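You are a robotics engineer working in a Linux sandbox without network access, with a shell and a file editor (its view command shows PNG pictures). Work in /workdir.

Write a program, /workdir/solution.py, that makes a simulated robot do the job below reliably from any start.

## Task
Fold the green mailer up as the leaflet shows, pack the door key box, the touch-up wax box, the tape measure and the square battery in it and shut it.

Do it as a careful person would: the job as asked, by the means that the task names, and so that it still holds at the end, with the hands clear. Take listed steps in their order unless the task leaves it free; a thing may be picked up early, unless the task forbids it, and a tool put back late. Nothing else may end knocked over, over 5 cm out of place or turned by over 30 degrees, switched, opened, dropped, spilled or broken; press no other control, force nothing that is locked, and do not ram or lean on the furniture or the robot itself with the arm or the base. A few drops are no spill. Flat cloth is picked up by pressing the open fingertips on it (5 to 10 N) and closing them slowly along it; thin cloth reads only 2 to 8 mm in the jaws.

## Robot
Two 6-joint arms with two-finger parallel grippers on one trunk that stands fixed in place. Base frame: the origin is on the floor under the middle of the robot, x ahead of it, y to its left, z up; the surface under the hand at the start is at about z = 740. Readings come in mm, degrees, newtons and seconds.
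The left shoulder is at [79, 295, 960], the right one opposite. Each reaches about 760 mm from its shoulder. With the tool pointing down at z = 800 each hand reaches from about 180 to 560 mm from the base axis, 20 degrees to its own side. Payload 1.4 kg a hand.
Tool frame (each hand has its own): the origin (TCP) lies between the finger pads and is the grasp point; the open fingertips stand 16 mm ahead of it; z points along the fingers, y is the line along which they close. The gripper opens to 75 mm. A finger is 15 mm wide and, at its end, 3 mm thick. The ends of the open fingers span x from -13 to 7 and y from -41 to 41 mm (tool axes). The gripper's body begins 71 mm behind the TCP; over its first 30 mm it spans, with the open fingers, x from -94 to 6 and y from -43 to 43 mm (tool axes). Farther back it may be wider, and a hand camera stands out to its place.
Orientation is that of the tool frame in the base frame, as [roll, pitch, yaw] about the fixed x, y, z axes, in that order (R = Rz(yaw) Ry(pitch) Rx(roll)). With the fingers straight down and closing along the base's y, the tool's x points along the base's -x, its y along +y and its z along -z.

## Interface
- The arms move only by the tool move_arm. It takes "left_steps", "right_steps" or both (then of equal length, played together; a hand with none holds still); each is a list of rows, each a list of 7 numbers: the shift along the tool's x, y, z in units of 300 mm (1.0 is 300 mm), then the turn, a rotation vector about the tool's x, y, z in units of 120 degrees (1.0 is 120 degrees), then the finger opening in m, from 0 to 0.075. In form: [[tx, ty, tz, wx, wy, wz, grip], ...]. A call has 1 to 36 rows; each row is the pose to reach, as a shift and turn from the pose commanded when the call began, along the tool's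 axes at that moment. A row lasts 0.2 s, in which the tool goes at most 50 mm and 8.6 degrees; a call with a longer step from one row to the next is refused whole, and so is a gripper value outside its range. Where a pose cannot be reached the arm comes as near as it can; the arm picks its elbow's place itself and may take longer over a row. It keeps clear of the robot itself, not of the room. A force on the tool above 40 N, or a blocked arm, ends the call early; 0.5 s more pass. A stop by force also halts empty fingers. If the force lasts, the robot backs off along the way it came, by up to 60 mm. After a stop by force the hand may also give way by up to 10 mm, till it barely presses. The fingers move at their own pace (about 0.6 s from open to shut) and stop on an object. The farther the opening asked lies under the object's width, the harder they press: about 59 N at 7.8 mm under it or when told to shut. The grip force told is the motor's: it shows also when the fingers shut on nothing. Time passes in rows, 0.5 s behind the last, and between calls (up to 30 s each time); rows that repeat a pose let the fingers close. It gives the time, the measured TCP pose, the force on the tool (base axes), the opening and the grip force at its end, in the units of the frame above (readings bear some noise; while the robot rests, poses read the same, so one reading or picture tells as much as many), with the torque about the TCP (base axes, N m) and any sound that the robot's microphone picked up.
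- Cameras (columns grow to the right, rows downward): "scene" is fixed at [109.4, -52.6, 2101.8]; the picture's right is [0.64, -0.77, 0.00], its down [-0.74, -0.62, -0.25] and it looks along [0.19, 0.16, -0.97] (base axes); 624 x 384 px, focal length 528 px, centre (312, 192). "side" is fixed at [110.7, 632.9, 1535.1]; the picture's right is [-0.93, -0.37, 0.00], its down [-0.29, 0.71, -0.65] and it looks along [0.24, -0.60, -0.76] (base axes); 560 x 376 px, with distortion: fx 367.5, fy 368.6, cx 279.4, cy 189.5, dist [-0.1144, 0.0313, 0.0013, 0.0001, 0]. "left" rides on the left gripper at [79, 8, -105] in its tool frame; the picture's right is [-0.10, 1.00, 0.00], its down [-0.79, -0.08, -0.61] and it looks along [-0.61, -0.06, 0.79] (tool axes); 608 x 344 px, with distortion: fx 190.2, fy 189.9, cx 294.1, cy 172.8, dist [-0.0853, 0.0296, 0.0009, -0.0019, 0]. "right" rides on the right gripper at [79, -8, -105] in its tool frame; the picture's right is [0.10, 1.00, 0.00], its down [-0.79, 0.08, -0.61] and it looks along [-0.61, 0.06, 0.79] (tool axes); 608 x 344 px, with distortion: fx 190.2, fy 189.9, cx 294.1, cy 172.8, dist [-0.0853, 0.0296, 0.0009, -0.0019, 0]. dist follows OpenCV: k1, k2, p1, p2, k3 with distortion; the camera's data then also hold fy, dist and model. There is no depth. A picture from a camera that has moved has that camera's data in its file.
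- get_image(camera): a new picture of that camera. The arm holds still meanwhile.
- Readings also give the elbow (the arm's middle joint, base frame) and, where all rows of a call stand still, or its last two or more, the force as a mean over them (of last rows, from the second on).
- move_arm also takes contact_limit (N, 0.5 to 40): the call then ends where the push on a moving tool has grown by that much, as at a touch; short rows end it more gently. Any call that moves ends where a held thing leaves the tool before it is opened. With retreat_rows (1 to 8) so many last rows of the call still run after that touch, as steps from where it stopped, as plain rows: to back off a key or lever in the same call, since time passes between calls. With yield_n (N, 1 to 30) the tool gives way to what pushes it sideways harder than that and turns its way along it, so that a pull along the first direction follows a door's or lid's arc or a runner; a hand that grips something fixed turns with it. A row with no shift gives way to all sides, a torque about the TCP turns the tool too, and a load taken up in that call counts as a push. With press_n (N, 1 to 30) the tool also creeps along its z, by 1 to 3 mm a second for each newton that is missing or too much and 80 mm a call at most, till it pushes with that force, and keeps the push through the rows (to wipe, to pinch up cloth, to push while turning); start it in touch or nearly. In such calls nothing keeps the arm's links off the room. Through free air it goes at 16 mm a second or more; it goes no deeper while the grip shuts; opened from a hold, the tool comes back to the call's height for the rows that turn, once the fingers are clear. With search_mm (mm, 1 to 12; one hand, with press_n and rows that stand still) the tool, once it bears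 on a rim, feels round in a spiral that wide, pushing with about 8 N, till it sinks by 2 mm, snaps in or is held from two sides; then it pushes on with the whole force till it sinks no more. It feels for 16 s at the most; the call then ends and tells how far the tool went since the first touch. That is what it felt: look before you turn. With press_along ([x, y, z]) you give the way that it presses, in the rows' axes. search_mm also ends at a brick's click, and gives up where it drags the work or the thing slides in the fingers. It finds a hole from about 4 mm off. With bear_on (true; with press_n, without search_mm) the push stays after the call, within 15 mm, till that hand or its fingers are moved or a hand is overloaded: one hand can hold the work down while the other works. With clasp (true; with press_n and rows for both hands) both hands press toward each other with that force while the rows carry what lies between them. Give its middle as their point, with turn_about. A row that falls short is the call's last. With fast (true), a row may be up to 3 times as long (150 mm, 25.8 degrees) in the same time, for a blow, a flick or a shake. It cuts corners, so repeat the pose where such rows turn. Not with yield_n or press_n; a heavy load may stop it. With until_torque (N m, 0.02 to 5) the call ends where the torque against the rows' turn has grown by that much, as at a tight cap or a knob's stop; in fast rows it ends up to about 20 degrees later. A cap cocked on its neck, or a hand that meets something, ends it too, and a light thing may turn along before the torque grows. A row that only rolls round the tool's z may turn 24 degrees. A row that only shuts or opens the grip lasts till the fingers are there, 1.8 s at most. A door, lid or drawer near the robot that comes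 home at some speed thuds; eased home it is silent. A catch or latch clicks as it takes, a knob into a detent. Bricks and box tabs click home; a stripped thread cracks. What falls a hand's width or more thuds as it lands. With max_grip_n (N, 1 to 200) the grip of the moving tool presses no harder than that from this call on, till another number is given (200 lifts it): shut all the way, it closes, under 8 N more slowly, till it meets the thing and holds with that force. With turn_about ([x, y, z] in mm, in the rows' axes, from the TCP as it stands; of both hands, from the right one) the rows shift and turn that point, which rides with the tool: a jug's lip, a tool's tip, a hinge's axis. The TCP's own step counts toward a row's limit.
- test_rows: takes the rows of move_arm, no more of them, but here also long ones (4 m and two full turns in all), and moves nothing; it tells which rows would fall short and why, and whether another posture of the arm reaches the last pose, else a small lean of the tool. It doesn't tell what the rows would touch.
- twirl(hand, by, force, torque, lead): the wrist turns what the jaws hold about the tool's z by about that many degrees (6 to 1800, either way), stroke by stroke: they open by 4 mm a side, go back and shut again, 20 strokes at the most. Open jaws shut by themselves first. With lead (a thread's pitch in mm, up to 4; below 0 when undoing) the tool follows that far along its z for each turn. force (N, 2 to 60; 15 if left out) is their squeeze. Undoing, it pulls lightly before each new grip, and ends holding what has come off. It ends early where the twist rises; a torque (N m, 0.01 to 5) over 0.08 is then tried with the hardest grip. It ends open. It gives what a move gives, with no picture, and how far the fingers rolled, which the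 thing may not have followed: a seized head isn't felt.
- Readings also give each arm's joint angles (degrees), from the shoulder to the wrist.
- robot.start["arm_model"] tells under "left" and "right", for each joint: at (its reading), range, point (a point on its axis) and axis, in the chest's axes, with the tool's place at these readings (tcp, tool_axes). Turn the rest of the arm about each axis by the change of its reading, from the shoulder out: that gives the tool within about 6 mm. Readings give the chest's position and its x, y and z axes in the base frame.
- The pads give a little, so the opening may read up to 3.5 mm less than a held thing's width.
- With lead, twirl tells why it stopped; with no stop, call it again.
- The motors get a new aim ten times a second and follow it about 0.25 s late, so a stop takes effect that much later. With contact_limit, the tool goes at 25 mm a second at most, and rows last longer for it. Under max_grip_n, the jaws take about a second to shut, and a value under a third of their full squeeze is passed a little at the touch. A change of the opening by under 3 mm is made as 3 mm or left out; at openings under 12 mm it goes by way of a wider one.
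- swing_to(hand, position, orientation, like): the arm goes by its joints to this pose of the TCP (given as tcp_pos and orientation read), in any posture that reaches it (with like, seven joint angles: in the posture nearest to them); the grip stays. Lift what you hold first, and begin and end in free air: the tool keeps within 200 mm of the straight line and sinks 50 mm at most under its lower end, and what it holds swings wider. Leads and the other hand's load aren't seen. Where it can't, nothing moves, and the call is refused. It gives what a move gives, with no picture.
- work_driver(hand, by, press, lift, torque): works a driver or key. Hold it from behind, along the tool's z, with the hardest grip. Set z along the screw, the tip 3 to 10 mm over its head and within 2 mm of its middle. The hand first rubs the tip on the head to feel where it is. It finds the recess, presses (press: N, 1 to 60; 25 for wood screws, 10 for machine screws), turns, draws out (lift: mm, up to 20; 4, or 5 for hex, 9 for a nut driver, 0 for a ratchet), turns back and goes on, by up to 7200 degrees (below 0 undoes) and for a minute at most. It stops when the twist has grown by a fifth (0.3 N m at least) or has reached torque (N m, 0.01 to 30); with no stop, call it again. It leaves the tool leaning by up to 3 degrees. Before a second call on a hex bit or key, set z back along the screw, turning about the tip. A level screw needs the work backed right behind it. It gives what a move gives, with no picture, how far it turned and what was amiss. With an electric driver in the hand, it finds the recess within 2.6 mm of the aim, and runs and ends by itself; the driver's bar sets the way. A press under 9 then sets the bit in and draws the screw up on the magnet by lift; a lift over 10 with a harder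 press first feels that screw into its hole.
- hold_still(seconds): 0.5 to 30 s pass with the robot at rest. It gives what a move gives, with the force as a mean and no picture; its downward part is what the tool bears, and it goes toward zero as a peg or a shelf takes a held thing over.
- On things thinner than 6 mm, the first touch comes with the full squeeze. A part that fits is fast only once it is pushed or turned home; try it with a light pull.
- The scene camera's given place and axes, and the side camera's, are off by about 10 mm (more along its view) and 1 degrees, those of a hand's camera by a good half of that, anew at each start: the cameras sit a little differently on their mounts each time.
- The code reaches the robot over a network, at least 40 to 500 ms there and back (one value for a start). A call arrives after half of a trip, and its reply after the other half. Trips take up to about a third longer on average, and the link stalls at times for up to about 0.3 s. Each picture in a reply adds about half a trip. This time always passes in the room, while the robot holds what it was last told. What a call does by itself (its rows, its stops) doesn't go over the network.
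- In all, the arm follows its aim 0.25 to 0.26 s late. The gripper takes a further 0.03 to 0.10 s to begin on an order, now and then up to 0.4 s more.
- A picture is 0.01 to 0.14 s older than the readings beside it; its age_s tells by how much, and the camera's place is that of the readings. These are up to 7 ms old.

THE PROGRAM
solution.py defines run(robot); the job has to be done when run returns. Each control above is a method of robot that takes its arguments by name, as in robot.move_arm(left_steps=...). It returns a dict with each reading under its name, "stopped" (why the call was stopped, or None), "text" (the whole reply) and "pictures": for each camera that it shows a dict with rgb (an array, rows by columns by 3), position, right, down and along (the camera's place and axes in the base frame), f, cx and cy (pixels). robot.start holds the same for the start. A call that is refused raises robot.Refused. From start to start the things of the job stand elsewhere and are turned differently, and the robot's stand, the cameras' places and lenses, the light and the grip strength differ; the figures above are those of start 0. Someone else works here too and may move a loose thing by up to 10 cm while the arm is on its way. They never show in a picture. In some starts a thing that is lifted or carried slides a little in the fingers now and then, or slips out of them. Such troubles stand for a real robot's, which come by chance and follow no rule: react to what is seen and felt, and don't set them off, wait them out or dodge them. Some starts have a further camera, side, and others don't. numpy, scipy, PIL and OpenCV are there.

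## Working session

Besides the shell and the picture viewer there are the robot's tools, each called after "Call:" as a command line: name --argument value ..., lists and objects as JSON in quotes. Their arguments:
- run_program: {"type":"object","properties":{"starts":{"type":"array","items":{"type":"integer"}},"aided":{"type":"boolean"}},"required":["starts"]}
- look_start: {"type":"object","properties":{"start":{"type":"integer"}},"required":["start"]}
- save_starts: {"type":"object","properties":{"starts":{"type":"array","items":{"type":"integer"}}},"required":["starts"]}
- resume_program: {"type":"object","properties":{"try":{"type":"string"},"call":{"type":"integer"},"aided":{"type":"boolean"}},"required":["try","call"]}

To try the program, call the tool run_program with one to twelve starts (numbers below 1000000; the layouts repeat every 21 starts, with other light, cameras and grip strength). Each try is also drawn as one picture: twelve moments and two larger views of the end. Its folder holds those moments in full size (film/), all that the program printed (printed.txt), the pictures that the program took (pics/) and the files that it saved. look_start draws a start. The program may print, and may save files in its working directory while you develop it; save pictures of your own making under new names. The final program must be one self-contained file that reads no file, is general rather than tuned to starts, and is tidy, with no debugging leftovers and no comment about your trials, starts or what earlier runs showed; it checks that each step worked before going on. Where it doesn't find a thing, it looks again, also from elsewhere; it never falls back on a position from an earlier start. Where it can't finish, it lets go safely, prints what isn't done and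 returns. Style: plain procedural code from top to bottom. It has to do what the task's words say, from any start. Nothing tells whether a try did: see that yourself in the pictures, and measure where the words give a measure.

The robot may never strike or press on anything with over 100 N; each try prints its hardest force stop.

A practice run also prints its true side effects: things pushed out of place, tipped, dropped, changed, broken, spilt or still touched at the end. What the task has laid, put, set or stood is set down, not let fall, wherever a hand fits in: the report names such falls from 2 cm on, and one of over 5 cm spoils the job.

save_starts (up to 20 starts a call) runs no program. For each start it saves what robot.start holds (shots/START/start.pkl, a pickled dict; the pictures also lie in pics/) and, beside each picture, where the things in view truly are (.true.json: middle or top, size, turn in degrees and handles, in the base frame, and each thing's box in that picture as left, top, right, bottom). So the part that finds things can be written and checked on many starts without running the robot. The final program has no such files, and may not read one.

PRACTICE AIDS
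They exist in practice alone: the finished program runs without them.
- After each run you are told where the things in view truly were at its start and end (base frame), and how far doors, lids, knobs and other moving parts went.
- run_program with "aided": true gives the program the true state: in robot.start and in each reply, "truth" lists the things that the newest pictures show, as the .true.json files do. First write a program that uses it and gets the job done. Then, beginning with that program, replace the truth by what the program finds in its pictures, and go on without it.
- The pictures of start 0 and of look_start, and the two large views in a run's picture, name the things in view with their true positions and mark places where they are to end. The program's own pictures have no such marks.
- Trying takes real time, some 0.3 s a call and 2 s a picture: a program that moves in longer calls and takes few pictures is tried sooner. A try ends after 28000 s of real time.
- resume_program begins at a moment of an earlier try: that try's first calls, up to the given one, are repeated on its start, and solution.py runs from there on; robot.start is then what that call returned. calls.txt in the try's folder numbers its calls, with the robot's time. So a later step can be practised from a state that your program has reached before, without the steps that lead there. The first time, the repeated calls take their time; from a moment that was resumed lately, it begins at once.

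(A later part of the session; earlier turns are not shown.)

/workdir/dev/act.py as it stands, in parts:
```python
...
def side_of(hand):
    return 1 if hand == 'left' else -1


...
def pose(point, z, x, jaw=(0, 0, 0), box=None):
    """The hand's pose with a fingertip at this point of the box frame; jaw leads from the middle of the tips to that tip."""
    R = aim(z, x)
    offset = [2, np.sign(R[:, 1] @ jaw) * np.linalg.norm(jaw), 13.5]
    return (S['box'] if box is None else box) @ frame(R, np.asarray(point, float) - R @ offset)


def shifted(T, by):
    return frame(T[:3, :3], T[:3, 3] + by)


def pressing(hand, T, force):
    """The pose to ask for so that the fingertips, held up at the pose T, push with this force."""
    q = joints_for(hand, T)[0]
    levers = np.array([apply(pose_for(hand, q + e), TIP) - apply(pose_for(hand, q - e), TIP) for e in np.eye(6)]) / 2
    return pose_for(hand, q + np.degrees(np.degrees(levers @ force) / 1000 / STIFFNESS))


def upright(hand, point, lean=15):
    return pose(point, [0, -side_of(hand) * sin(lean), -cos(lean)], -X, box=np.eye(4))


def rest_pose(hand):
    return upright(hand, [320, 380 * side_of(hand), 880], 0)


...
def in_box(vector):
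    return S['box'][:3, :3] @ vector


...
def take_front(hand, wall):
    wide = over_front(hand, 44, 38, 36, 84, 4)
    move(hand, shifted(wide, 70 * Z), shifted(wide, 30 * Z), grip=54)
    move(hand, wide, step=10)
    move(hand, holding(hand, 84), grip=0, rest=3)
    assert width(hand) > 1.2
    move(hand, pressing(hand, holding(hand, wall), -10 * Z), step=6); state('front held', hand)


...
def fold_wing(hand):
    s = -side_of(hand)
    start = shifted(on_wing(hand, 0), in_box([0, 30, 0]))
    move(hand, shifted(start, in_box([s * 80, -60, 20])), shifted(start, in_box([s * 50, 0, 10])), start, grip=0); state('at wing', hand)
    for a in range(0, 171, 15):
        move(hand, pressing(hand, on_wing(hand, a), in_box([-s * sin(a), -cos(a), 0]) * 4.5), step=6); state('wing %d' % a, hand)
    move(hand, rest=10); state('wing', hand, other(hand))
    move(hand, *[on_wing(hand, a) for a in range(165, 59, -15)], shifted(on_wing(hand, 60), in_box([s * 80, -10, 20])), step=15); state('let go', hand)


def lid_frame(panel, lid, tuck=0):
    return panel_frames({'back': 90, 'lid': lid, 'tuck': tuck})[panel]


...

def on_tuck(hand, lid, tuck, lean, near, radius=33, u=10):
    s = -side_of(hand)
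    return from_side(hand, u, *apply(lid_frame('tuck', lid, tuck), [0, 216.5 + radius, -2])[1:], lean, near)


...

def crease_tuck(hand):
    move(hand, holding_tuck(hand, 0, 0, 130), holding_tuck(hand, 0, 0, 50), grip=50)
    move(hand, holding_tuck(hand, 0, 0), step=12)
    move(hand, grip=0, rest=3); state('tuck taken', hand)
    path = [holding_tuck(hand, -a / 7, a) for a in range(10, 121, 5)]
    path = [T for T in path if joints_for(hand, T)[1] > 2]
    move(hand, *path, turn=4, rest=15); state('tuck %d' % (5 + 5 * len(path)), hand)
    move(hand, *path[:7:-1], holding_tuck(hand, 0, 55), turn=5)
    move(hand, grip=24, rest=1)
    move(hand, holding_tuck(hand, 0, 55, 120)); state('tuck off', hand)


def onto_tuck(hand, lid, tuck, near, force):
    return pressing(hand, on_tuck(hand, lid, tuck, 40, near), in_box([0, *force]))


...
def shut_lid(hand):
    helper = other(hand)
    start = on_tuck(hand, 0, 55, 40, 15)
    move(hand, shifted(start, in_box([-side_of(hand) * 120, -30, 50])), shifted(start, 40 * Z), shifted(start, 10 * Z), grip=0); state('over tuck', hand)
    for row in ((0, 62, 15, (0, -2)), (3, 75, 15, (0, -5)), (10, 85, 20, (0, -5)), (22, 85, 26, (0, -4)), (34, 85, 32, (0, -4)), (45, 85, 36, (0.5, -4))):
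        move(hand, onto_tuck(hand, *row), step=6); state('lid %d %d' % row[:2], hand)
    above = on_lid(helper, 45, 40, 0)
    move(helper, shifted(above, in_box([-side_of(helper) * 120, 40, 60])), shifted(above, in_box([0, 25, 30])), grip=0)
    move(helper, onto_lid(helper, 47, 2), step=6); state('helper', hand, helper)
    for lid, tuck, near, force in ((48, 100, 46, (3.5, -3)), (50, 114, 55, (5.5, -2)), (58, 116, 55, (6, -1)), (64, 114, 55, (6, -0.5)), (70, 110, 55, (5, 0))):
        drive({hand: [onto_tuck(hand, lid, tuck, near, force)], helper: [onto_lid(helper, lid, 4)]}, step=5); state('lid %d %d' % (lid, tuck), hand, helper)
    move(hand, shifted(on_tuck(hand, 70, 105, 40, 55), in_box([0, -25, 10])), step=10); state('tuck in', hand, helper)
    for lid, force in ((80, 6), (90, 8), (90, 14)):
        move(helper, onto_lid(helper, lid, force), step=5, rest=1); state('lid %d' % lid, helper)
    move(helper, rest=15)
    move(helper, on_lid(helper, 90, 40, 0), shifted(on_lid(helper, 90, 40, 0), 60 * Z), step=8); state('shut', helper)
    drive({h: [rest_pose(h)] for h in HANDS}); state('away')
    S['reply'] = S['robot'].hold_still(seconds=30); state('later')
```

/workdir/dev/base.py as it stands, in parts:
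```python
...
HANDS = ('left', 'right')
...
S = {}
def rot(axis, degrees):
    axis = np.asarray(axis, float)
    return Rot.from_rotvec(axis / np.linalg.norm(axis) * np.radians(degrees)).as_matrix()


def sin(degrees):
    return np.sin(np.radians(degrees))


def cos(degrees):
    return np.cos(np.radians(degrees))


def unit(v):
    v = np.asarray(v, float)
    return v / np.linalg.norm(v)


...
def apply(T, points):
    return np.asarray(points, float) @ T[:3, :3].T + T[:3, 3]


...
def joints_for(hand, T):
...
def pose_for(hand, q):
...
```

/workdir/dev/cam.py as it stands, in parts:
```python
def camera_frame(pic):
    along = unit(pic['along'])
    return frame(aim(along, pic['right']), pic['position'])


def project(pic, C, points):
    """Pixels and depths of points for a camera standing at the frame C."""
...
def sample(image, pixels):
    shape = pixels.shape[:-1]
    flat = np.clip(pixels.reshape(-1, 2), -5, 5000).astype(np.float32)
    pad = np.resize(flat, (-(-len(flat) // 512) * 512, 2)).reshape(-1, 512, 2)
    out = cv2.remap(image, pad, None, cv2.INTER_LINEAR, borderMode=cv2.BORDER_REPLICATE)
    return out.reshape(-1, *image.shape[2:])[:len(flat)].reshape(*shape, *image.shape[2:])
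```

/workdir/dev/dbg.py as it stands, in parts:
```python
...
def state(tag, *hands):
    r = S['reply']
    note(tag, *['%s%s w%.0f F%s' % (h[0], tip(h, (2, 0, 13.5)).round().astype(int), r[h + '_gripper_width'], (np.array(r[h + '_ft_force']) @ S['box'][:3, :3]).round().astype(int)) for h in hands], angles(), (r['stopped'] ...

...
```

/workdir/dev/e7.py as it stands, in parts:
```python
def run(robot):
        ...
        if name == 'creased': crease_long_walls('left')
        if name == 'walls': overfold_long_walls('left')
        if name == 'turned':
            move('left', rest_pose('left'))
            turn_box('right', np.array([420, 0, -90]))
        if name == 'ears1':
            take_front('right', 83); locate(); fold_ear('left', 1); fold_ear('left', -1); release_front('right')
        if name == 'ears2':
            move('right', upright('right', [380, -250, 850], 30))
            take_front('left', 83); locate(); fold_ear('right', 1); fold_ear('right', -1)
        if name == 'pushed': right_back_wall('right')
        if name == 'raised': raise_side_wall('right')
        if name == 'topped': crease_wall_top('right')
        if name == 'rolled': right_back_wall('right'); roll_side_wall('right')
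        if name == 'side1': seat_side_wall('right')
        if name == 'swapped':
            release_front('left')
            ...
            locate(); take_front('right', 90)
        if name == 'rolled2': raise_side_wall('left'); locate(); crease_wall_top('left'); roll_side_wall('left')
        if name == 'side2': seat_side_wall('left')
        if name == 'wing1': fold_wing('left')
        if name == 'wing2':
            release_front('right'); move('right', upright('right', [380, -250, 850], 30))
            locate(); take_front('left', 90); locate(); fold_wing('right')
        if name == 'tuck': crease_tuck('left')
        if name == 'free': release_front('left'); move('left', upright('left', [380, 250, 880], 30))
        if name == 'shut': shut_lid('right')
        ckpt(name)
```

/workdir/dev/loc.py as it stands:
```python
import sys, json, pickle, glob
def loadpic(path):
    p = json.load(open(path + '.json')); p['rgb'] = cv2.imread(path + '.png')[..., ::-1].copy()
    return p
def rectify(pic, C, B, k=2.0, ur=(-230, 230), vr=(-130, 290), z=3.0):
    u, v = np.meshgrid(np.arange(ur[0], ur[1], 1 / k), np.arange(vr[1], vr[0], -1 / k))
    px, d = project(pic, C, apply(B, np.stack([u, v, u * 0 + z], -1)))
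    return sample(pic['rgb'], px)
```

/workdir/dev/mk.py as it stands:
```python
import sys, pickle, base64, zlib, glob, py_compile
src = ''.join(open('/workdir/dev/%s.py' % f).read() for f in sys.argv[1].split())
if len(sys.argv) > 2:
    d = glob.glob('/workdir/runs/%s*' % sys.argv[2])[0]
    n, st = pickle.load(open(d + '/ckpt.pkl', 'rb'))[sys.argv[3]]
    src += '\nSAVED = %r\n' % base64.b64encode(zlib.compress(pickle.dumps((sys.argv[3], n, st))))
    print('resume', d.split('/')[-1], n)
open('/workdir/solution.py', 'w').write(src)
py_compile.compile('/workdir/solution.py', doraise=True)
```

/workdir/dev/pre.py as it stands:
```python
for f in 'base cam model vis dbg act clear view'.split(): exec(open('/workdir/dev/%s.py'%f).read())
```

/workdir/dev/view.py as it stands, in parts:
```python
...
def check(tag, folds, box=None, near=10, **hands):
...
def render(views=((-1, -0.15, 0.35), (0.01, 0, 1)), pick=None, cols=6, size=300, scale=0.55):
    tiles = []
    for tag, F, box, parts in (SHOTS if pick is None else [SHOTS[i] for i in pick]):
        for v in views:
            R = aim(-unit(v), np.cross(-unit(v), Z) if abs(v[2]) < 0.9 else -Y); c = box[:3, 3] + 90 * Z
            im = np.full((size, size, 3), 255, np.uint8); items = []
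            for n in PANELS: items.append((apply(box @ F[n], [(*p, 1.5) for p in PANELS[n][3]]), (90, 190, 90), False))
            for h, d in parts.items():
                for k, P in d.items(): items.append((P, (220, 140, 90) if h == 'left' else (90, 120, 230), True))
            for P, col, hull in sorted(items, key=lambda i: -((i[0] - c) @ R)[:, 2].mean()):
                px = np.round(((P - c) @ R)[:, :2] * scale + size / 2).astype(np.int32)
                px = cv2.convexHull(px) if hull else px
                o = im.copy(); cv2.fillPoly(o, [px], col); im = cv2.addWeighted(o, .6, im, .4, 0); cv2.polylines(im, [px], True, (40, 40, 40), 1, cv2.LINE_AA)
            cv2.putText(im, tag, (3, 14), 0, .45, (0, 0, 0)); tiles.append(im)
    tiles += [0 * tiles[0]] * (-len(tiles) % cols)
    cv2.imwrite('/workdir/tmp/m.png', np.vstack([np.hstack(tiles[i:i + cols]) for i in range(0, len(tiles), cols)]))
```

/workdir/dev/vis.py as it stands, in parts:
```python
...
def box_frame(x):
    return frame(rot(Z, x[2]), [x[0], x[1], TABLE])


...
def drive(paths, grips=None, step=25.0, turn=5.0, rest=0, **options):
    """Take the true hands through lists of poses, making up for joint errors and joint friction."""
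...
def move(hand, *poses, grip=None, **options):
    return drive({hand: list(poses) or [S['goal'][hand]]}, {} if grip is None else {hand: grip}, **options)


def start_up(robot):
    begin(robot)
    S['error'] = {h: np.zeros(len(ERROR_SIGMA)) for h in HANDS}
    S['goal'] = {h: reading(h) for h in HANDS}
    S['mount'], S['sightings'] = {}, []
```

Call:
resume_program --try "038_start11" --call 190 --aided true

```text
start 11: the program crashed; ended at 585 s after 32 calls; force stops 0; side effects: none; picture: runs/040_start11/film.png
truly, at the start (base frame, mm): green mailer middle [469.0, 137.0, 741.0], turned 179.0 degrees; door key box middle [395.0, 387.0, 748.0], turned 0.0 degrees; green mailer inside top [469.0, 133.0, 743.0], turned 179.0 degrees; touch-up wax box middle [521.0, 399.0, 748.0], turned 165.0 degrees; tape measure middle [532.0, -152.0, 748.0], turned 99.0 degrees; square battery middle [340.0, -327.0, 748.0], turned -6.0 degrees; green mailer right front ear middle [362.0, 221.0, 741.0], turned to -0.0 degrees (shut 90.0, open 0.0); green mailer right inner wall middle [287.0, 140.0, 741.0], turned to 0.0 degrees (shut 90.0, open 0.0); green mailer right wall top middle [319.0, 140.0, 741.0], turned to 0.0 degrees (shut 90.0, open 0.0); green mailer right outer wall middle [351.0, 139.0, 741.0], turned to 0.0 degrees (shut 90.0, open 0.0); green mailer front wall middle [471.0, 219.0, 741.0], turned to -0.0 degrees (shut 90.0, open 0.0); green mailer right back ear middle [358.0, 57.0, 741.0], turned to 0.0 degrees (shut 90.0, open 0.0); green mailer back wall middle [467.0, 53.0, 741.0], turned to 0.0 degrees (shut 90.0, open 0.0); green mailer left front ear middle [579.0, 216.0, 741.0], turned to -0.0 degrees (shut 90.0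, open 0.0); green mailer right lid wing middle [367.0, -26.0, 742.0], turned to -0.0 degrees (shut 90.0, open 0.0); green mailer left outer wall middle [586.0, 134.0, 741.0], turned to -0.0 degrees (shut 90.0, open 0.0)
truly, at the end (base frame, mm): green mailer middle [462.0, -6.0, 741.0], turned -113.0 degrees; door key box middle [395.0, 387.0, 748.0], turned 0.0 degrees; green mailer inside top [466.0, -7.0, 743.0], turned -113.0 degrees; touch-up wax box middle [521.0, 399.0, 748.0], turned 165.0 degrees; tape measure middle [531.0, -156.0, 748.0], turned 103.0 degrees; square battery middle [340.0, -327.0, 748.0], turned -6.0 degrees; green mailer lid middle [515.0, -28.0, 852.0], turned to -1.3 degrees (shut 90.0, open 0.0); green mailer back wall middle [512.0, -27.0, 771.0], turned to 89.1 degrees (shut 90.0, open 0.0); green mailer left wall top middle [496.0, 72.0, 800.0], turned to 88.6 degrees (shut 90.0, open 0.0); green mailer tuck flap middle [499.0, -21.0, 921.0], turned to 51.6 degrees (shut 90.0, open 0.0); green mailer left inner wall middle [495.0, 69.0, 771.0], turned to 90.7 degrees (shut 90.0, open 0.0); green mailer right wall top middle [429.0, -84.0, 800.0], turned to 83.3 degrees (shut 90.0, open 0.0); green mailer front wall middle [413.0, 16.0, 770.0], turned to 89.4 degrees (shut 90.0, open 0.0); green mailer left lid wing middle [554.0, 62.0, 852.0], turned to -1.4 degrees (shut 90.0, open 0.0); green mailer left outer wall middle [497.0, 75.0, 771.0], turned to 89.5 degrees (shut 90.0, open 0.0); green mailer right inner wall middle [430.0, -81.0, 772.0], turned to 95.9 degrees (shut 90.0, open 0.0)
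truly, parts that move: green mailer right front ear turns from 90 (shut) to 0 (open) degrees: -0 at the start, -0 to -0 on the way, -0 at the end; green mailer right inner wall turns from 90 (shut) to 0 (open) degrees: 0 at the start, 0 to 96 on the way, 95.9 at the end; green mailer right wall top turns from 90 (shut) to 0 (open) degrees: 0 at the start, 0 to 83.3 on the way, 83.3 at the end; green mailer right outer wall turns from 90 (shut) to 0 (open) degrees: 0 at the start, 0 to 89.6 on the way, 89.5 at the end; green mailer front wall turns from 90 (shut) to 0 (open) degrees: -0 at the start, -0 to 91.3 on the way, 89.4 at the end; green mailer right back ear turns from 90 (shut) to 0 (open) degrees: 0 at the start, 0 to 0 on the way, 0 at the end; green mailer back wall turns from 90 (shut) to 0 (open) degrees: 0 at the start, 0 to 90 on the way, 89.1 at the end; green mailer left front ear turns from 90 (shut) to 0 (open) degrees: -0 at the start, -0 to -0 on the way, -0 at the end
Traceback (most recent call last):
  File "solution.py", line 953, in run
    locate(); take_front('left', 90); locate(); fold_wing('right')
              ~~~~~~~~~~^^^^^^^^^^^^
  File "solution.py", line 736, in take_front
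    assert width(hand) > 1.2
           ^^^^^^^^^^^^^^^^^
AssertionError
```

```bash
cd /workdir; cat runs/040*/log.txt | sed -E 's/ (FW|BW|[LR][BF]E|[LR][IO]W|[LR]WT)=[0-9]+//g' | grep -v '^wing [0-9]'
```

```text
tuck taken l[-43  53 192] w2 F[ 3 -4  1] box(427,-6,1;-94,1) 
tuck 105 l[-44  50 162] w2 F[-4 -6  5] box(427,-6,0;-94,0) TF=100 lid=-7 
tuck off l[-163   24  171] w24 F[ 3 -5  2] box(427,-5,1;-94,0) lid=1 
CKPT tuck 198
at wing l[-92 -29 101] w0 F[-2 -2  4] box(427,-5,1;-94,0) 
wing l[-49  42 126] w0 F[ 0 -7  4] r[ 49 -59  36] w3 F[ 3  1 16] box(427,-5,0;-94,0) LLW=-4 TF=52 lid=-5  SHORT joint 5, 6 at its end; short by 5.0 mm and 1.0 degrees
let go l[-49  45 127] w0 F[-1 -1  2] box(427,-5,0;-94,0) LLW=-5 TF=52 lid=-6  SHORT joint 5 at its end; short by 8.0 mm and 2.0 degrees
CKPT wing1 214
```

```bash
cd /workdir; python3 - <<'E'
s=open('/workdir/dev/vis.py').read()
s=s.replace('''def start_up(robot):''','''def by_joints(hand, *poses):
    """A path from the hand's present goal through these poses, straight in the joints."""
    stops = [joints_for(hand, T)[0] for T in (S['goal'][hand], *poses)]
    return [pose_for(hand, q) for a, b in zip(stops, stops[1:]) for q in np.linspace(a, b, 2 + int(np.abs(b - a).max() / 4.5))[1:]]


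def travel(hand, *poses, grip=None):
    path = by_joints(hand, *poses)
    return move(hand, *path, grip=grip, step=42, turn=7.5)


def start_up(robot):''')
open('/workdir/dev/vis.py','w').write(s)
s=open('/workdir/dev/act.py').read()
s=s.replace("    move(hand, shifted(start, in_box([s * 80, -60, 20])), shifted(start, in_box([s * 50, 0, 10])), start, grip=0); state('at wing', hand)","    travel(hand, shifted(start, in_box([s * 110, -60, 30])), grip=0)\n    move(hand, shifted(start, in_box([s * 50, 0, 10])), start); state('at wing', hand)")
s=s.replace("    move(hand, shifted(start, in_box([-side_of(hand) * 120, -30, 50])), shifted(start, 40 * Z), shifted(start, 10 * Z), grip=0); state('over tuck', hand)","    travel(hand, shifted(start, in_box([-side_of(hand) * 150, -30, 40])), grip=0)\n    move(hand, shifted(start, 40 * Z), shifted(start, 10 * Z)); state('over tuck', hand)")
s=s.replace("    move(helper, shifted(above, in_box([-side_of(helper) * 120, 40, 60])), shifted(above, in_box([0, 25, 30])), grip=0)","    travel(helper, shifted(above, in_box([-side_of(helper) * 140, 20, 50])), grip=0)\n    move(helper, shifted(above, in_box([0, 25, 30])))")
s=s.replace("    move(hand, shifted(wide, 70 * Z), shifted(wide, 30 * Z), grip=54)","    travel(hand, shifted(wide, in_box([-side_of(hand) * 90, -25, 80])), grip=54)\n    move(hand, shifted(wide, 45 * Z))")
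open('/workdir/dev/act.py','w').write(s)
s=open('/workdir/dev/e7.py').read()
s=s.replace("move('right', upright('right', [380, -250, 850], 30))","travel('right', upright('right', [380, -250, 850], 30))").replace("move('left', upright('left', [380, 250, 880], 30))","travel('left', upright('left', [380, 250, 880], 30))")
open('/workdir/dev/e7.py','w').write(s)
E
python3 dev/mk.py "base cam model vis dbg act e7" 040 tuck
```

```text
resume 040_start11 198
```

Call:
resume_program --try "040_start11" --call 198 --aided true

```text
start 11: the program ran to its end; ended at 738 s after 70 calls; force stops 0; side effects: none; picture: runs/041_start11/film.png
truly, at the start (base frame, mm): green mailer middle [469.0, 137.0, 741.0], turned 179.0 degrees; door key box middle [395.0, 387.0, 748.0], turned 0.0 degrees; green mailer inside top [469.0, 133.0, 743.0], turned 179.0 degrees; touch-up wax box middle [521.0, 399.0, 748.0], turned 165.0 degrees; tape measure middle [532.0, -152.0, 748.0], turned 99.0 degrees; square battery middle [340.0, -327.0, 748.0], turned -6.0 degrees; green mailer right front ear middle [362.0, 221.0, 741.0], turned to -0.0 degrees (shut 90.0, open 0.0); green mailer right inner wall middle [287.0, 140.0, 741.0], turned to 0.0 degrees (shut 90.0, open 0.0); green mailer right wall top middle [319.0, 140.0, 741.0], turned to 0.0 degrees (shut 90.0, open 0.0); green mailer right outer wall middle [351.0, 139.0, 741.0], turned to 0.0 degrees (shut 90.0, open 0.0); green mailer front wall middle [471.0, 219.0, 741.0], turned to -0.0 degrees (shut 90.0, open 0.0); green mailer right back ear middle [358.0, 57.0, 741.0], turned to 0.0 degrees (shut 90.0, open 0.0); green mailer back wall middle [467.0, 53.0, 741.0], turned to 0.0 degrees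 (shut 90.0, open 0.0); green mailer left front ear middle [579.0, 216.0, 741.0], turned to -0.0 degrees (shut 90.0, open 0.0); green mailer right lid wing middle [367.0, -26.0, 742.0], turned to -0.0 degrees (shut 90.0, open 0.0); green mailer left outer wall middle [586.0, 134.0, 741.0], turned to -0.0 degrees (shut 90.0, open 0.0)
truly, at the end (base frame, mm): green mailer middle [441.0, 2.0, 741.0], turned -76.0 degrees; door key box middle [395.0, 387.0, 748.0], turned 0.0 degrees; touch-up wax box middle [521.0, 399.0, 748.0], turned 165.0 degrees; tape measure middle [531.0, -156.0, 748.0], turned 103.0 degrees; square battery middle [340.0, -327.0, 748.0], turned -6.0 degrees; green mailer left wall top middle [420.0, 85.0, 800.0], turned to 88.6 degrees (shut 90.0, open 0.0); green mailer left lid wing middle [420.0, 75.0, 813.0], turned to 93.7 degrees (shut 90.0, open 0.0); green mailer left outer wall middle [420.0, 88.0, 771.0], turned to 89.5 degrees (shut 90.0, open 0.0); green mailer left inner wall middle [421.0, 82.0, 771.0], turned to 90.7 degrees (shut 90.0, open 0.0); green mailer right wall top middle [461.0, -80.0, 800.0], turned to 83.4 degrees (shut 90.0, open 0.0); green mailer right lid wing middle [456.0, -69.0, 813.0], turned to 100.0 degrees (shut 90.0, open 0.0); green mailer right outer wall middle [462.0, -83.0, 771.0], turned to 89.6 degrees (shut 90.0, open 0.0); green mailer right inner wall middle [460.0, -77.0, 772.0], turned to 95.8 degrees (shut 90.0, open 0.0); green mailer tuck flap middle [385.0, -11.0, 852.0], turned to 51.9 degrees (shut 90.0, open 0.0); green mailer front wall middle [389.0, -10.0, 770.0], turned to 90.7 degrees (shut 90.0, open 0.0); green mailer lid middle [450.0, 5.0, 830.0], turned to 53.7 degrees (shut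 90.0, open 0.0)
truly, parts that move: green mailer right front ear turns from 90 (shut) to 0 (open) degrees: -0 at the start, -0 to -0 on the way, -0 at the end; green mailer right inner wall turns from 90 (shut) to 0 (open) degrees: 0 at the start, 0 to 96 on the way, 95.8 at the end; green mailer right wall top turns from 90 (shut) to 0 (open) degrees: 0 at the start, 0 to 83.4 on the way, 83.4 at the end; green mailer right outer wall turns from 90 (shut) to 0 (open) degrees: 0 at the start, 0 to 89.6 on the way, 89.6 at the end; green mailer front wall turns from 90 (shut) to 0 (open) degrees: -0 at the start, -0 to 91.3 on the way, 90.7 at the end; green mailer right back ear turns from 90 (shut) to 0 (open) degrees: 0 at the start, 0 to 0 on the way, 0 at the end; green mailer back wall turns from 90 (shut) to 0 (open) degrees: 0 at the start, 0 to 91.3 on the way, 91.3 at the end; green mailer left front ear turns from 90 (shut) to 0 (open) degrees: -0 at the start, -0 to -0 on the way, -0 at the end
```

```bash
cd /workdir; cat runs/041*/log.txt | sed -E 's/ (FW|BW|[LR][BF]E|[LR][IO]W|[LR]WT)=[0-9]+//g' | grep -v '^wing [0-9]'
```

```text
at wing l[-114   74  103] w0 F[-2  9 -3] box(427,-5,1;-94,0) lid=1 
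wing l[-35  47 109] w0 F[ 1 -6 -2] r[ 48 -59  36] w3 F[ 2  1 15] box(425,-3,0;-93,0) LLW=157 TF=52 lid=-11 
let go l[-179    8  128] w0 F[ 3 -6  1] box(426,-3,0;-93,0) LLW=94 lid=-1 
CKPT wing1 215
front held l[-47 -54  37] w3 F[-1 -5 10] box(425,-5,1;-94,0) LLW=94 
at wing r[123  74 103] w0 F[ 2  8 -4] box(425,-5,1;-94,0) LLW=94 
wing r[ 44  62 125] w0 F[ 3 -7  2] l[-48 -53  37] w3 F[-1 -2 11] box(425,-5,0;-95,0) RLW=172 TF=52 lid=-12 
let go r[187   7 120] w0 F[-1  0 -3] box(425,-5,1;-95,0) LLW=94 RLW=100 lid=-1 
CKPT wing2 240
CKPT free 244
over tuck r[ 20  26 198] w0 F[2 1 2] box(422,-6,0;-95,0) LLW=94 RLW=100 TF=52 
lid 0 62 r[ 22  26 180] w0 F[ 0 -1  3] box(422,-6,0;-95,0) LLW=94 RLW=100 TF=58 lid=3 
lid 3 75 r[ 24  15 164] w0 F[-2  5  3] box(422,-6,0;-95,0) LLW=94 RLW=100 TF=73 lid=12 
lid 10 85 r[ 24  -6 154] w0 F[-1  4  3] box(422,-6,0;-95,0) LLW=94 RLW=100 TF=76 lid=23 
lid 22 85 r[ 24 -27 141] w0 F[-2  5  3] box(422,-6,0;-95,0) LLW=94 RLW=100 TF=67 lid=37 
lid 34 85 r[ 23 -47 121] w0 F[-3  4  0] box(422,-6,0;-95,0) LLW=94 RLW=100 TF=60 lid=52 
lid 45 85 r[ 24 -59 101] w0 F[0 0 5] box(423,-6,0;-95,0) LLW=94 RLW=100 TF=60 lid=63 
helper r[ 25 -58 101] w0 F[0 1 5] l[-18 -11 101] w0 F[ 1  9 -2] box(425,-6,0;-95,0) LLW=94 RLW=100 TF=60 lid=62 
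lid 48 100 r[ 28 -44  92] w0 F[ 1 -1  4] l[-21 -16  97] w0 F[0 3 3] box(437,-2,1;-85,0) LLW=94 RLW=100 TF=59 lid=67 
lid 50 114 r[ 28 -29  94] w0 F[0 0 4] l[-21 -16  96] w0 F[0 8 0] box(445,4,0;-77,0) LLW=94 RLW=100 TF=58 lid=69 
lid 58 116 r[ 28 -22  93] w0 F[ 1 -1  4] l[-20 -20  89] w0 F[0 9 0] box(444,5,0;-77,0) LLW=94 RLW=100 TF=56 lid=74 
lid 64 114 r[ 25 -22  89] w0 F[0 2 4] l[-20 -23  82] w0 F[ 0  8 -1] box(442,6,0;-77,0) LLW=94 RLW=100 TF=56 lid=78 
lid 70 110 r[ 22 -28  80] w0 F[0 1 4] l[-20 -24  76] w0 F[0 7 0] box(442,6,0;-77,0) LLW=94 RLW=100 TF=56 lid=82 
tuck in r[ 15 -76  75] w0 F[-1  3 -7] l[-20 -24  76] w0 F[1 7 0] box(442,6,1;-77,0) LLW=94 RLW=100 TF=56 lid=82 
lid 80 l[-21 -27  67] w0 F[-1  4  8] box(440,7,1;-77,0) LLW=94 RLW=100 TF=44 lid=86 
lid 90 l[-22 -26  65] w0 F[-1 -2 13] box(440,7,0;-77,0) LLW=94 RLW=100 TF=38 lid=86 
lid 90 l[-22 -26  63] w0 F[-2  0 19] box(440,7,0;-77,0) LLW=94 RLW=100 TF=35 lid=87 
shut l[-14 -23 121] w0 F[-1  0 -4] box(440,2,0;-76,0) LLW=94 RLW=100 TF=52 lid=67 
away box(441,2,0;-76,0) LLW=94 RLW=100 TF=52 
later box(441,2,0;-76,0) LLW=94 RLW=100 TF=52 
CKPT shut 268
```

```bash
cd /workdir
python3 - <<'E'
s=open('/workdir/dev/act.py').read()
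a=s.index('def on_tuck'); b=s.index('def crease_tuck')
s=s[:a]+s[b:]
a=s.index('def onto_tuck')
s=s[:a]+'''def astride_lid(hand, point, near, jaw):
    s = -side_of(hand)
    R = rot(X, near) @ rot(Y, s * 30)
    return pose(point + s * 5 * X, R @ -Z, R @ X * s, R @ Y * jaw)


def on_tuck(hand, lid, tuck, near, opening, inward=0, closing=0):
    """The front fingertip on the tuck flap, pushing toward the lid's crease and round it."""
    point = apply(lid_frame('tuck', lid, tuck), [0, 252, -1])
    radial = unit([0, 54, 58] - point)
    return pressing(hand, astride_lid(hand, point, near, -opening / 2), in_box(inward * radial + closing * np.cross(radial, X)))


def on_lid(hand, lid, near, opening, force=0):
    """The rear fingertip on the lid."""
    point = apply(lid_frame('lid', lid), [0, 185, -1])
    return pressing(hand, astride_lid(hand, point, near, opening / 2), in_box([0, -cos(lid), -sin(lid)]) * force)


CLOSING = ((0, 60, 0, 60, 2, 0), (3, 76, 0, 58, 6, 0.5), (7, 94, 0, 54, 6.5, 1), (14, 110, 0, 46, 6, 1), (22, 124, 2, 34, 5, 1.5), (30, 130, 6, 28, 4, 2),
           (44, 130, 18, 28, 2.5, 2.3), (58, 130, 31, 28, 1, 2.3), (71, 130, 43, 28, 0, 2.3))


def shut_lid(hand):
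    start = on_tuck(hand, 0, 52, 0, 60)
    travel(hand, shifted(start, in_box([-side_of(hand) * 150, -30, 30])), grip=60)
    move(hand, shifted(start, 25 * Z), shifted(start, 8 * Z)); state('over tuck', hand)
    for row in CLOSING:
        move(hand, on_tuck(hand, *row), grip=row[3], step=6, turn=3); state('lid %d %d' % row[:2], hand)
    for lid, near, opening, force in ((72, 25, 42, 3), (74, 10, 56, 4), (80, 0, 66, 6), (90, 0, 66, 8), (90, 0, 66, 14)):
        move(hand, on_lid(hand, lid, near, opening, force), grip=opening, step=5, turn=3); state('lid %d' % lid, hand)
    move(hand, rest=15)
    move(hand, on_lid(hand, 90, 0, 66), shifted(on_lid(hand, 90, 0, 66), 60 * Z), step=8); state('shut', hand)
    drive({h: [rest_pose(h)] for h in HANDS}); state('away')
    S['reply'] = S['robot'].hold_still(seconds=30); state('later')
'''
open('/workdir/dev/act.py','w').write(s)
E
cat > tmp/p7.py <<'E'
exec(open('/workdir/dev/pre.py').read())
S['box']=box_frame([427,-6,-94])
W0={'front':90,'back':90,'left wing':90,'right wing':90}
for w in ('left ','right '):
    W0.update({w+'outer':90,w+'top':90,w+'inner':90,w+'front ear':90,w+'back ear':90})
print(joints_for('right',shifted(on_tuck('right',0,52,0,60),25*Z)))
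for row in CLOSING:
    check('%d %d'%row[:2],dict(W0,lid=row[0],tuck=row[1]),right=(on_tuck('right',*row[:4]),row[3]),near=9)
for lid,t,near,o in ((72,101,25,42),(74,100,10,56),(90,90,0,66)):
    check('%d'%lid,dict(W0,lid=lid,tuck=t),right=(on_lid('right',lid,near,o),o),near=9)
E
python3 tmp/p7.py; python3 dev/mk.py "base cam model vis dbg act e7" 041 free
```

```text
(array([ 29.2,  47.9,  41. ,  73.6,  65.3, -52.9]), np.float64(3.1282953333657133))
0 60 | R m11 slab280, f+~tuck 0
3 76 | R m18 slab266, f+~tuck 0
7 94 | R m25 slab254, f+~tuck 0
14 110 | R m33 slab242, f+~tuck 0, f-~lid 8
22 124 | R m43 slab232, f+~tuck 0, f-~lid 0
30 130 | R m55 slab215, f+~tuck 0, f-~lid 0, f-~tuck 9
44 130 | R m65 slab180, f+~tuck 0, f-~lid 0
58 130 | R m50 slab142, f+~tuck 0, f-~lid 0
71 130 | R m40 slab102, f+~front 8, f+~tuck 0, f-~lid 0
72 | R m52 slab138, f+~front 4, f+~tuck 1, f-~lid 0
74 | R m63 slab155, f-~lid 0
90 | R m66 slab150, f-~lid 0
resume 041_start11 244
```

Call:
resume_program --try "041_start11" --call 244 --aided true

```text
start 11: the program ran to its end; ended at 734 s after 20 calls; force stops 0; side effects: none; picture: runs/042_start11/film.png
truly, at the start (base frame, mm): green mailer middle [469.0, 137.0, 741.0], turned 179.0 degrees; door key box middle [395.0, 387.0, 748.0], turned 0.0 degrees; green mailer inside top [469.0, 133.0, 743.0], turned 179.0 degrees; touch-up wax box middle [521.0, 399.0, 748.0], turned 165.0 degrees; tape measure middle [532.0, -152.0, 748.0], turned 99.0 degrees; square battery middle [340.0, -327.0, 748.0], turned -6.0 degrees; green mailer right front ear middle [362.0, 221.0, 741.0], turned to -0.0 degrees (shut 90.0, open 0.0); green mailer right inner wall middle [287.0, 140.0, 741.0], turned to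 0.0 degrees (shut 90.0, open 0.0); green mailer right wall top middle [319.0, 140.0, 741.0], turned to 0.0 degrees (shut 90.0, open 0.0); green mailer right outer wall middle [351.0, 139.0, 741.0], turned to 0.0 degrees (shut 90.0, open 0.0); green mailer front wall middle [471.0, 219.0, 741.0], turned to -0.0 degrees (shut 90.0, open 0.0); green mailer right back ear middle [358.0, 57.0, 741.0], turned to 0.0 degrees (shut 90.0, open 0.0); green mailer back wall middle [467.0, 53.0, 741.0], turned to 0.0 degrees (shut 90.0, open 0.0); green mailer left front ear middle [579.0, 216.0, 741.0], turned to -0.0 degrees (shut 90.0, open 0.0); green mailer right lid wing middle [367.0, -26.0, 742.0], turned to -0.0 degrees (shut 90.0, open 0.0); green mailer left outer wall middle [586.0, 134.0, 741.0], turned to -0.0 degrees (shut 90.0, open 0.0)
truly, at the end (base frame, mm): green mailer middle [434.0, -6.0, 741.0], turned -97.0 degrees; door key box middle [395.0, 387.0, 748.0], turned 0.0 degrees; green mailer inside top [438.0, -6.0, 743.0], turned -97.0 degrees; touch-up wax box middle [521.0, 399.0, 748.0], turned 165.0 degrees; tape measure middle [531.0, -156.0, 748.0], turned 103.0 degrees; square battery middle [340.0, -327.0, 748.0], turned -6.0 degrees; green mailer right wall top middle [424.0, -90.0, 800.0], turned to 83.5 degrees (shut 90.0, open 0.0); green mailer right outer wall middle [423.0, -94.0, 771.0], turned to 89.6 degrees (shut 90.0, open 0.0); green mailer right inner wall middle [424.0, -87.0, 772.0], turned to 95.7 degrees (shut 90.0, open 0.0); green mailer right lid wing middle [426.0, -79.0, 776.0], turned to 100.0 degrees (shut 90.0, open 0.0); green mailer left wall top middle [445.0, 79.0, 800.0], turned to 88.6 degrees (shut 90.0, open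 0.0); green mailer left outer wall middle [446.0, 82.0, 771.0], turned to 89.5 degrees (shut 90.0, open 0.0); green mailer left inner wall middle [445.0, 75.0, 771.0], turned to 90.7 degrees (shut 90.0, open 0.0); green mailer left lid wing middle [445.0, 69.0, 776.0], turned to 93.7 degrees (shut 90.0, open 0.0); green mailer lid middle [435.0, -6.0, 797.0], turned to 91.5 degrees (shut 90.0, open 0.0); green mailer front wall middle [381.0, 1.0, 770.0], turned to 89.4 degrees (shut 90.0, open 0.0)
truly, parts that move: green mailer right front ear turns from 90 (shut) to 0 (open) degrees: -0 at the start, -0 to -0 on the way, -0 at the end; green mailer right inner wall turns from 90 (shut) to 0 (open) degrees: 0 at the start, 0 to 96 on the way, 95.7 at the end; green mailer right wall top turns from 90 (shut) to 0 (open) degrees: 0 at the start, 0 to 83.5 on the way, 83.5 at the end; green mailer right outer wall turns from 90 (shut) to 0 (open) degrees: 0 at the start, 0 to 89.6 on the way, 89.6 at the end; green mailer front wall turns from 90 (shut) to 0 (open) degrees: -0 at the start, -0 to 91.3 on the way, 89.4 at the end; green mailer right back ear turns from 90 (shut) to 0 (open) degrees: 0 at the start, 0 to 0 on the way, 0 at the end; green mailer back wall turns from 90 (shut) to 0 (open) degrees: 0 at the start, 0 to 91.3 on the way, 91.1 at the end; green mailer left front ear turns from 90 (shut) to 0 (open) degrees: -0 at the start, -0 to -0 on the way, -0 at the end
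```

```bash
cd /workdir; cat runs/042*/log.txt | sed -E 's/ (FW|BW|[LR][BF]E|[LR][IO]W|[LR]WT)=[0-9]+//g' | grep -v '^wing [0-9]'
```

```text
over tuck r[ 14  55 202] w60 F[-4  6  3] box(422,-6,0;-95,0) LLW=94 RLW=100 TF=52 
lid 0 60 r[ 16  55 182] w60 F[-4  9  4] box(422,-6,0;-95,0) LLW=94 RLW=100 TF=62 lid=2 
lid 3 76 r[ 17  45 164] w57 F[-4  7  5] box(422,-6,0;-95,0) LLW=94 RLW=100 TF=86 lid=6 
lid 7 94 r[ 18  33 153] w54 F[-4  7  4] box(422,-6,0;-95,0) LLW=94 RLW=100 TF=101 lid=11 
lid 14 110 r[ 20  26 137] w46 F[-3  5  2] box(432,-8,0;-94,0) LLW=94 RLW=100 TF=115 lid=10 
lid 22 124 r[ 18  21 134] w33 F[-1  5  5] box(438,-8,0;-93,0) LLW=94 RLW=100 TF=116 lid=22 
lid 30 130 r[ 18   6 122] w27 F[1 0 1] box(442,-7,0;-93,0) LLW=94 RLW=100 TF=112 lid=41 stopped in row 2 (right hand): the held thing left the tool;
lid 44 130 r[ 16 -15  94] w27 F[-3  4  1] box(444,-6,1;-93,0) LLW=94 RLW=100 TF=105 lid=65 
lid 58 130 r[ 15 -22  78] w27 F[-4  4  1] box(444,-6,0;-94,0) LLW=94 RLW=100 TF=101 lid=76 
lid 71 130 r[  6 -23  74] w26 F[1 0 8] box(449,-1,0;-94,0) LLW=94 RLW=100 TF=100 lid=77 
lid 72 r[  9 -39  66] w43 F[-1 -1 -3] box(441,-4,0;-96,0) LLW=94 RLW=100 TF=95 lid=84 
lid 74 r[ 12 -51  67] w57 F[ 3 -5  2] box(438,-5,1;-96,1) LLW=94 RLW=100 TF=95 lid=85 
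lid 80 r[ 16 -60  61] w66 F[ 3 -5  3] box(433,-7,1;-97,0) LLW=94 RLW=100 TF=88 lid=91 
lid 90 r[ 17 -61  59] w65 F[ 0  0 16] box(433,-7,0;-97,0) LLW=94 RLW=100 TF=88 lid=92 
lid 90 r[ 18 -62  58] w65 F[ 1 -3 20] box(433,-7,0;-97,0) LLW=94 RLW=100 TF=88 lid=92 
shut r[  6 -53 115] w66 F[-1  0 -4] box(434,-6,0;-97,0) LLW=94 RLW=100 TF=88 lid=92 
away box(434,-6,0;-97,0) LLW=94 RLW=100 lid=92 
later box(434,-6,0;-97,0) LLW=94 RLW=100 lid=92 
CKPT shut 264
```

```bash
cd /workdir
python3 - <<'E'
s=open('/workdir/dev/act.py').read()
a=s.index('CLOSING = '); b=s.index('def shut_lid')
s=s[:a]+'''CLOSING = ((0, 60, 8, 60, 2, 0.5), (2, 76, 6, 58, 5, 1), (4, 92, 3, 52, 6, 0.5), (4, 100, 0, 39, 6, 0), (5, 115, 0, 32, 5, 0), (6, 130, 0, 27, 4, 0.5),
           (20, 130, 8, 27, 3, 2), (35, 130, 18, 27, 2.5, 2), (50, 130, 29, 27, 1.5, 2), (62, 130, 37, 27, 1, 2), (71, 130, 43, 27, 0.5, 2))


'''+s[b:]
s=s.replace("[0, 252, -1])","[0, np.interp(tuck, [55, 100], [257, 252]), -1])").replace("start = on_tuck(hand, 0, 52, 0, 60)","start = on_tuck(hand, 0, 52, 10, 60)")
s=s.replace("(90, 0, 66, 8), (90, 0, 66, 14))","(90, 0, 66, 10))")
s=s.replace("    S['reply'] = S['robot'].hold_still(seconds=30); state('later')\n","")
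open('/workdir/dev/act.py','w').write(s)
E
python3 dev/mk.py "base cam model vis dbg act e7" 041 free
```

```text
resume 041_start11 244
```

Call:
resume_program --try "041_start11" --call 244 --aided true

```text
start 11: the program ran to its end; ended at 702 s after 20 calls; force stops 0; side effects: none; picture: runs/043_start11/film.png
truly, at the start (base frame, mm): green mailer middle [469.0, 137.0, 741.0], turned 179.0 degrees; door key box middle [395.0, 387.0, 748.0], turned 0.0 degrees; green mailer inside top [469.0, 133.0, 743.0], turned 179.0 degrees; touch-up wax box middle [521.0, 399.0, 748.0], turned 165.0 degrees; tape measure middle [532.0, -152.0, 748.0], turned 99.0 degrees; square battery middle [340.0, -327.0, 748.0], turned -6.0 degrees; green mailer right front ear middle [362.0, 221.0, 741.0], turned to -0.0 degrees (shut 90.0, open 0.0); green mailer right inner wall middle [287.0, 140.0, 741.0], turned to 0.0 degrees (shut 90.0, open 0.0); green mailer right wall top middle [319.0, 140.0, 741.0], turned to 0.0 degrees (shut 90.0, open 0.0); green mailer right outer wall middle [351.0, 139.0, 741.0], turned to 0.0 degrees (shut 90.0, open 0.0); green mailer front wall middle [471.0, 219.0, 741.0], turned to -0.0 degrees (shut 90.0, open 0.0); green mailer right back ear middle [358.0, 57.0, 741.0], turned to 0.0 degrees (shut 90.0, open 0.0); green mailer back wall middle [467.0, 53.0, 741.0], turned to 0.0 degrees (shut 90.0, open 0.0); green mailer left front ear middle [579.0, 216.0, 741.0], turned to -0.0 degrees (shut 90.0, open 0.0); green mailer right lid wing middle [367.0, -26.0, 742.0], turned to -0.0 degrees (shut 90.0, open 0.0); green mailer left outer wall middle [586.0, 134.0, 741.0], turned to -0.0 degrees (shut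 90.0, open 0.0)
truly, at the end (base frame, mm): green mailer middle [428.0, -6.0, 741.0], turned -97.0 degrees; door key box middle [395.0, 387.0, 748.0], turned 0.0 degrees; green mailer inside top [432.0, -6.0, 743.0], turned -97.0 degrees; touch-up wax box middle [521.0, 399.0, 748.0], turned 165.0 degrees; tape measure middle [531.0, -156.0, 748.0], turned 103.0 degrees; square battery middle [340.0, -327.0, 748.0], turned -6.0 degrees; green mailer right wall top middle [418.0, -90.0, 800.0], turned to 83.4 degrees (shut 90.0, open 0.0); green mailer right outer wall middle [417.0, -93.0, 771.0], turned to 89.6 degrees (shut 90.0, open 0.0); green mailer right inner wall middle [418.0, -86.0, 772.0], turned to 95.8 degrees (shut 90.0, open 0.0); green mailer right lid wing middle [420.0, -78.0, 776.0], turned to 100.1 degrees (shut 90.0, open 0.0); green mailer left wall top middle [438.0, 79.0, 800.0], turned to 88.6 degrees (shut 90.0, open 0.0); green mailer left outer wall middle [438.0, 82.0, 771.0], turned to 89.5 degrees (shut 90.0, open 0.0); green mailer left inner wall middle [438.0, 75.0, 771.0], turned to 90.7 degrees (shut 90.0, open 0.0); green mailer left lid wing middle [438.0, 69.0, 776.0], turned to 93.8 degrees (shut 90.0, open 0.0); green mailer lid middle [428.0, -6.0, 797.0], turned to 91.5 degrees (shut 90.0, open 0.0); green mailer front wall middle [374.0, 1.0, 770.0], turned to 89.3 degrees (shut 90.0, open 0.0)
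truly, parts that move: green mailer right front ear turns from 90 (shut) to 0 (open) degrees: -0 at the start, -0 to -0 on the way, -0 at the end; green mailer right inner wall turns from 90 (shut) to 0 (open) degrees: 0 at the start, 0 to 95.9 on the way, 95.8 at the end; green mailer right wall top turns from 90 (shut) to 0 (open) degrees: 0 at the start, 0 to 83.4 on the way, 83.4 at the end; green mailer right outer wall turns from 90 (shut) to 0 (open) degrees: 0 at the start, 0 to 89.6 on the way, 89.6 at the end; green mailer front wall turns from 90 (shut) to 0 (open) degrees: -0 at the start, -0 to 90 on the way, 89.3 at the end; green mailer right back ear turns from 90 (shut) to 0 (open) degrees: 0 at the start, 0 to 0 on the way, 0 at the end; green mailer back wall turns from 90 (shut) to 0 (open) degrees: 0 at the start, 0 to 91.3 on the way, 91.1 at the end; green mailer left front ear turns from 90 (shut) to 0 (open) degrees: -0 at the start, -0 to 89.5 on the way, 89.5 at the end
```

```bash
cd /workdir; cat runs/043*/log.txt | sed -E 's/ (FW|BW|[LR][BF]E|[LR][IO]W|[LR]WT|[LR]LW)=[0-9]+//g' | grep -v '^wing [0-9]'
```

```text
over tuck r[ 15  51 217] w60 F[-1  2  2] box(422,-6,0;-95,0) TF=52 
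lid 0 60 r[ 17  48 187] w60 F[-1  1  3] box(422,-6,0;-95,0) TF=58 lid=4 
lid 2 76 r[ 18  41 170] w57 F[ 1 -1  3] box(422,-6,0;-95,0) TF=83 lid=5 
lid 4 92 r[ 19  40 161] w52 F[ 2 -4  4] box(422,-6,0;-95,0) TF=97 lid=5 
lid 4 100 r[ 19  36 152] w39 F[ 4 -9  1] box(422,-6,0;-95,0) TF=110 lid=5 
lid 5 115 r[ 18  29 147] w33 F[-4  6  5] box(422,-6,0;-95,0) TF=116 lid=7 
lid 6 130 r[ 16  26 145] w28 F[ 0  2 10] box(427,-6,0;-95,0) TF=116 lid=13 
lid 20 130 r[ 15  10 140] w28 F[-1  4  7] box(427,-6,0;-95,0) TF=116 lid=22 
lid 35 130 r[ 14 -10 118] w27 F[-2  2  3] box(431,-5,1;-95,0) TF=116 lid=44 
lid 50 130 r[ 12 -10 111] w27 F[ 0 -1  1] box(439,-5,0;-95,0) TF=112 lid=50 stopped in row 1 (right hand): the held thing left the tool;
lid 62 130 r[ 11 -27  75] w27 F[-1  0  4] box(441,-4,0;-95,0) TF=101 lid=77 
lid 71 130 r[ 11 -25  76] w27 F[1 0 0] box(443,-3,0;-95,0) TF=100 lid=77 stopped in row 1 (right hand): the held thing left the tool;
lid 72 r[  9 -40  69] w42 F[ 3 -4  2] box(438,-4,1;-96,0) TF=98 lid=81 
lid 74 r[ 11 -50  69] w56 F[ 2 -3  4] box(433,-5,1;-97,0) TF=96 lid=83 
lid 80 r[ 14 -59  62] w66 F[ 4 -5  4] box(427,-7,0;-97,0) TF=88 lid=91 
lid 90 r[ 14 -60  59] w65 F[ 1  0 17] box(426,-7,0;-97,0) TF=88 lid=92 
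shut r[  6 -52 115] w66 F[ 0  0 -3] box(428,-6,0;-97,0) TF=88 lid=92 
away box(428,-6,0;-97,0) lid=92 
CKPT shut 264
```

```bash
cd /workdir
ls shots/0 shots/0/pics; python3 - <<'E'
import json
d=json.load(open('/workdir/shots/0/pics/000_scene.true.json'))
print(type(d)); 
for t in (d if isinstance(d,list) else d['things']):
    if 'mailer ' not in t['name']: print(t)
E
cat > tmp/r1.py <<'E'
exec(open('/workdir/dev/pre.py').read()); exec(open('/workdir/dev/loc.py').read())
tiles=[]
for s in range(21):
    p=loadpic('/workdir/shots/%d/pics/000_scene'%s)
    y,x=np.meshgrid(np.arange(650,-650,-4.),np.arange(900,50,-4.))
    px,d=project(p,camera_frame(p),np.stack([x,y,x*0+740],-1))
    im=sample(p['rgb'],px)[...,::-1].copy(); im[(px[...,0]<0)|(px[...,0]>p['rgb'].shape[1])|(px[...,1]<0)|(px[...,1]>p['rgb'].shape[0])]=(255,0,255)
    im=(255*(im/255.)**0.7).astype(np.uint8)
    for X_ in (200,400,600):
        for Y_ in (-400,-200,0,200,400): cv2.circle(im,(int((650-Y_)/4),int((900-X_)/4)),1,(0,0,255),-1)
    cv2.putText(im,str(s),(3,14),0,.5,(0,255,255)); tiles.append(im)
tiles+=[0*tiles[0]]*3
cv2.imwrite('/workdir/tmp/m.png',np.vstack([np.hstack(tiles[i:i+4]) for i in range(0,24,4)]))
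E
python3 tmp/r1.py
```

```text
shots/0:
pics
start.pkl

shots/0/pics:
000_left.json
000_left.png
000_left.true.json
000_right.json
000_right.png
000_right.true.json
000_scene.json
000_scene.png
000_scene.true.json
000_side.json
000_side.png
000_side.true.json
<class 'dict'>
{'name': 'green mailer', 'centre': [306.0, 79.0, 741.0], 'size': [176.0, 108.0, 3.0], 'yaw': -109.0, 'tilt': 0, 'foot_top_z': [740.0, 743.0], 'box': [279, 203, 342, 282]}
{'name': 'door key box', 'centre': [444.0, 371.0, 748.0], 'size': [65.0, 40.0, 17.0], 'yaw': -135.0, 'tilt': 0, 'foot_top_z': [740.0, 757.0]}
{'name': 'touch-up wax box', 'centre': [242.0, 336.0, 748.0], 'size': [70.0, 28.0, 17.0], 'yaw': 58.0, 'tilt': 0, 'foot_top_z': [740.0, 757.0], 'box': [215, 184, 233, 212]}
{'name': 'tape measure', 'centre': [434.0, -235.0, 748.0], 'size': [44.0, 44.0, 17.0], 'yaw': 77.0, 'tilt': 0, 'foot_top_z': [740.0, 757.0], 'box': [430, 270, 452, 293]}
{'name': 'square battery', 'centre': [466.0, -160.0, 748.0], 'size': [48.0, 26.0, 17.0], 'yaw': 101.0, 'tilt': 0, 'foot_top_z': [740.0, 757.0], 'box': [414, 246, 435, 263]}
```

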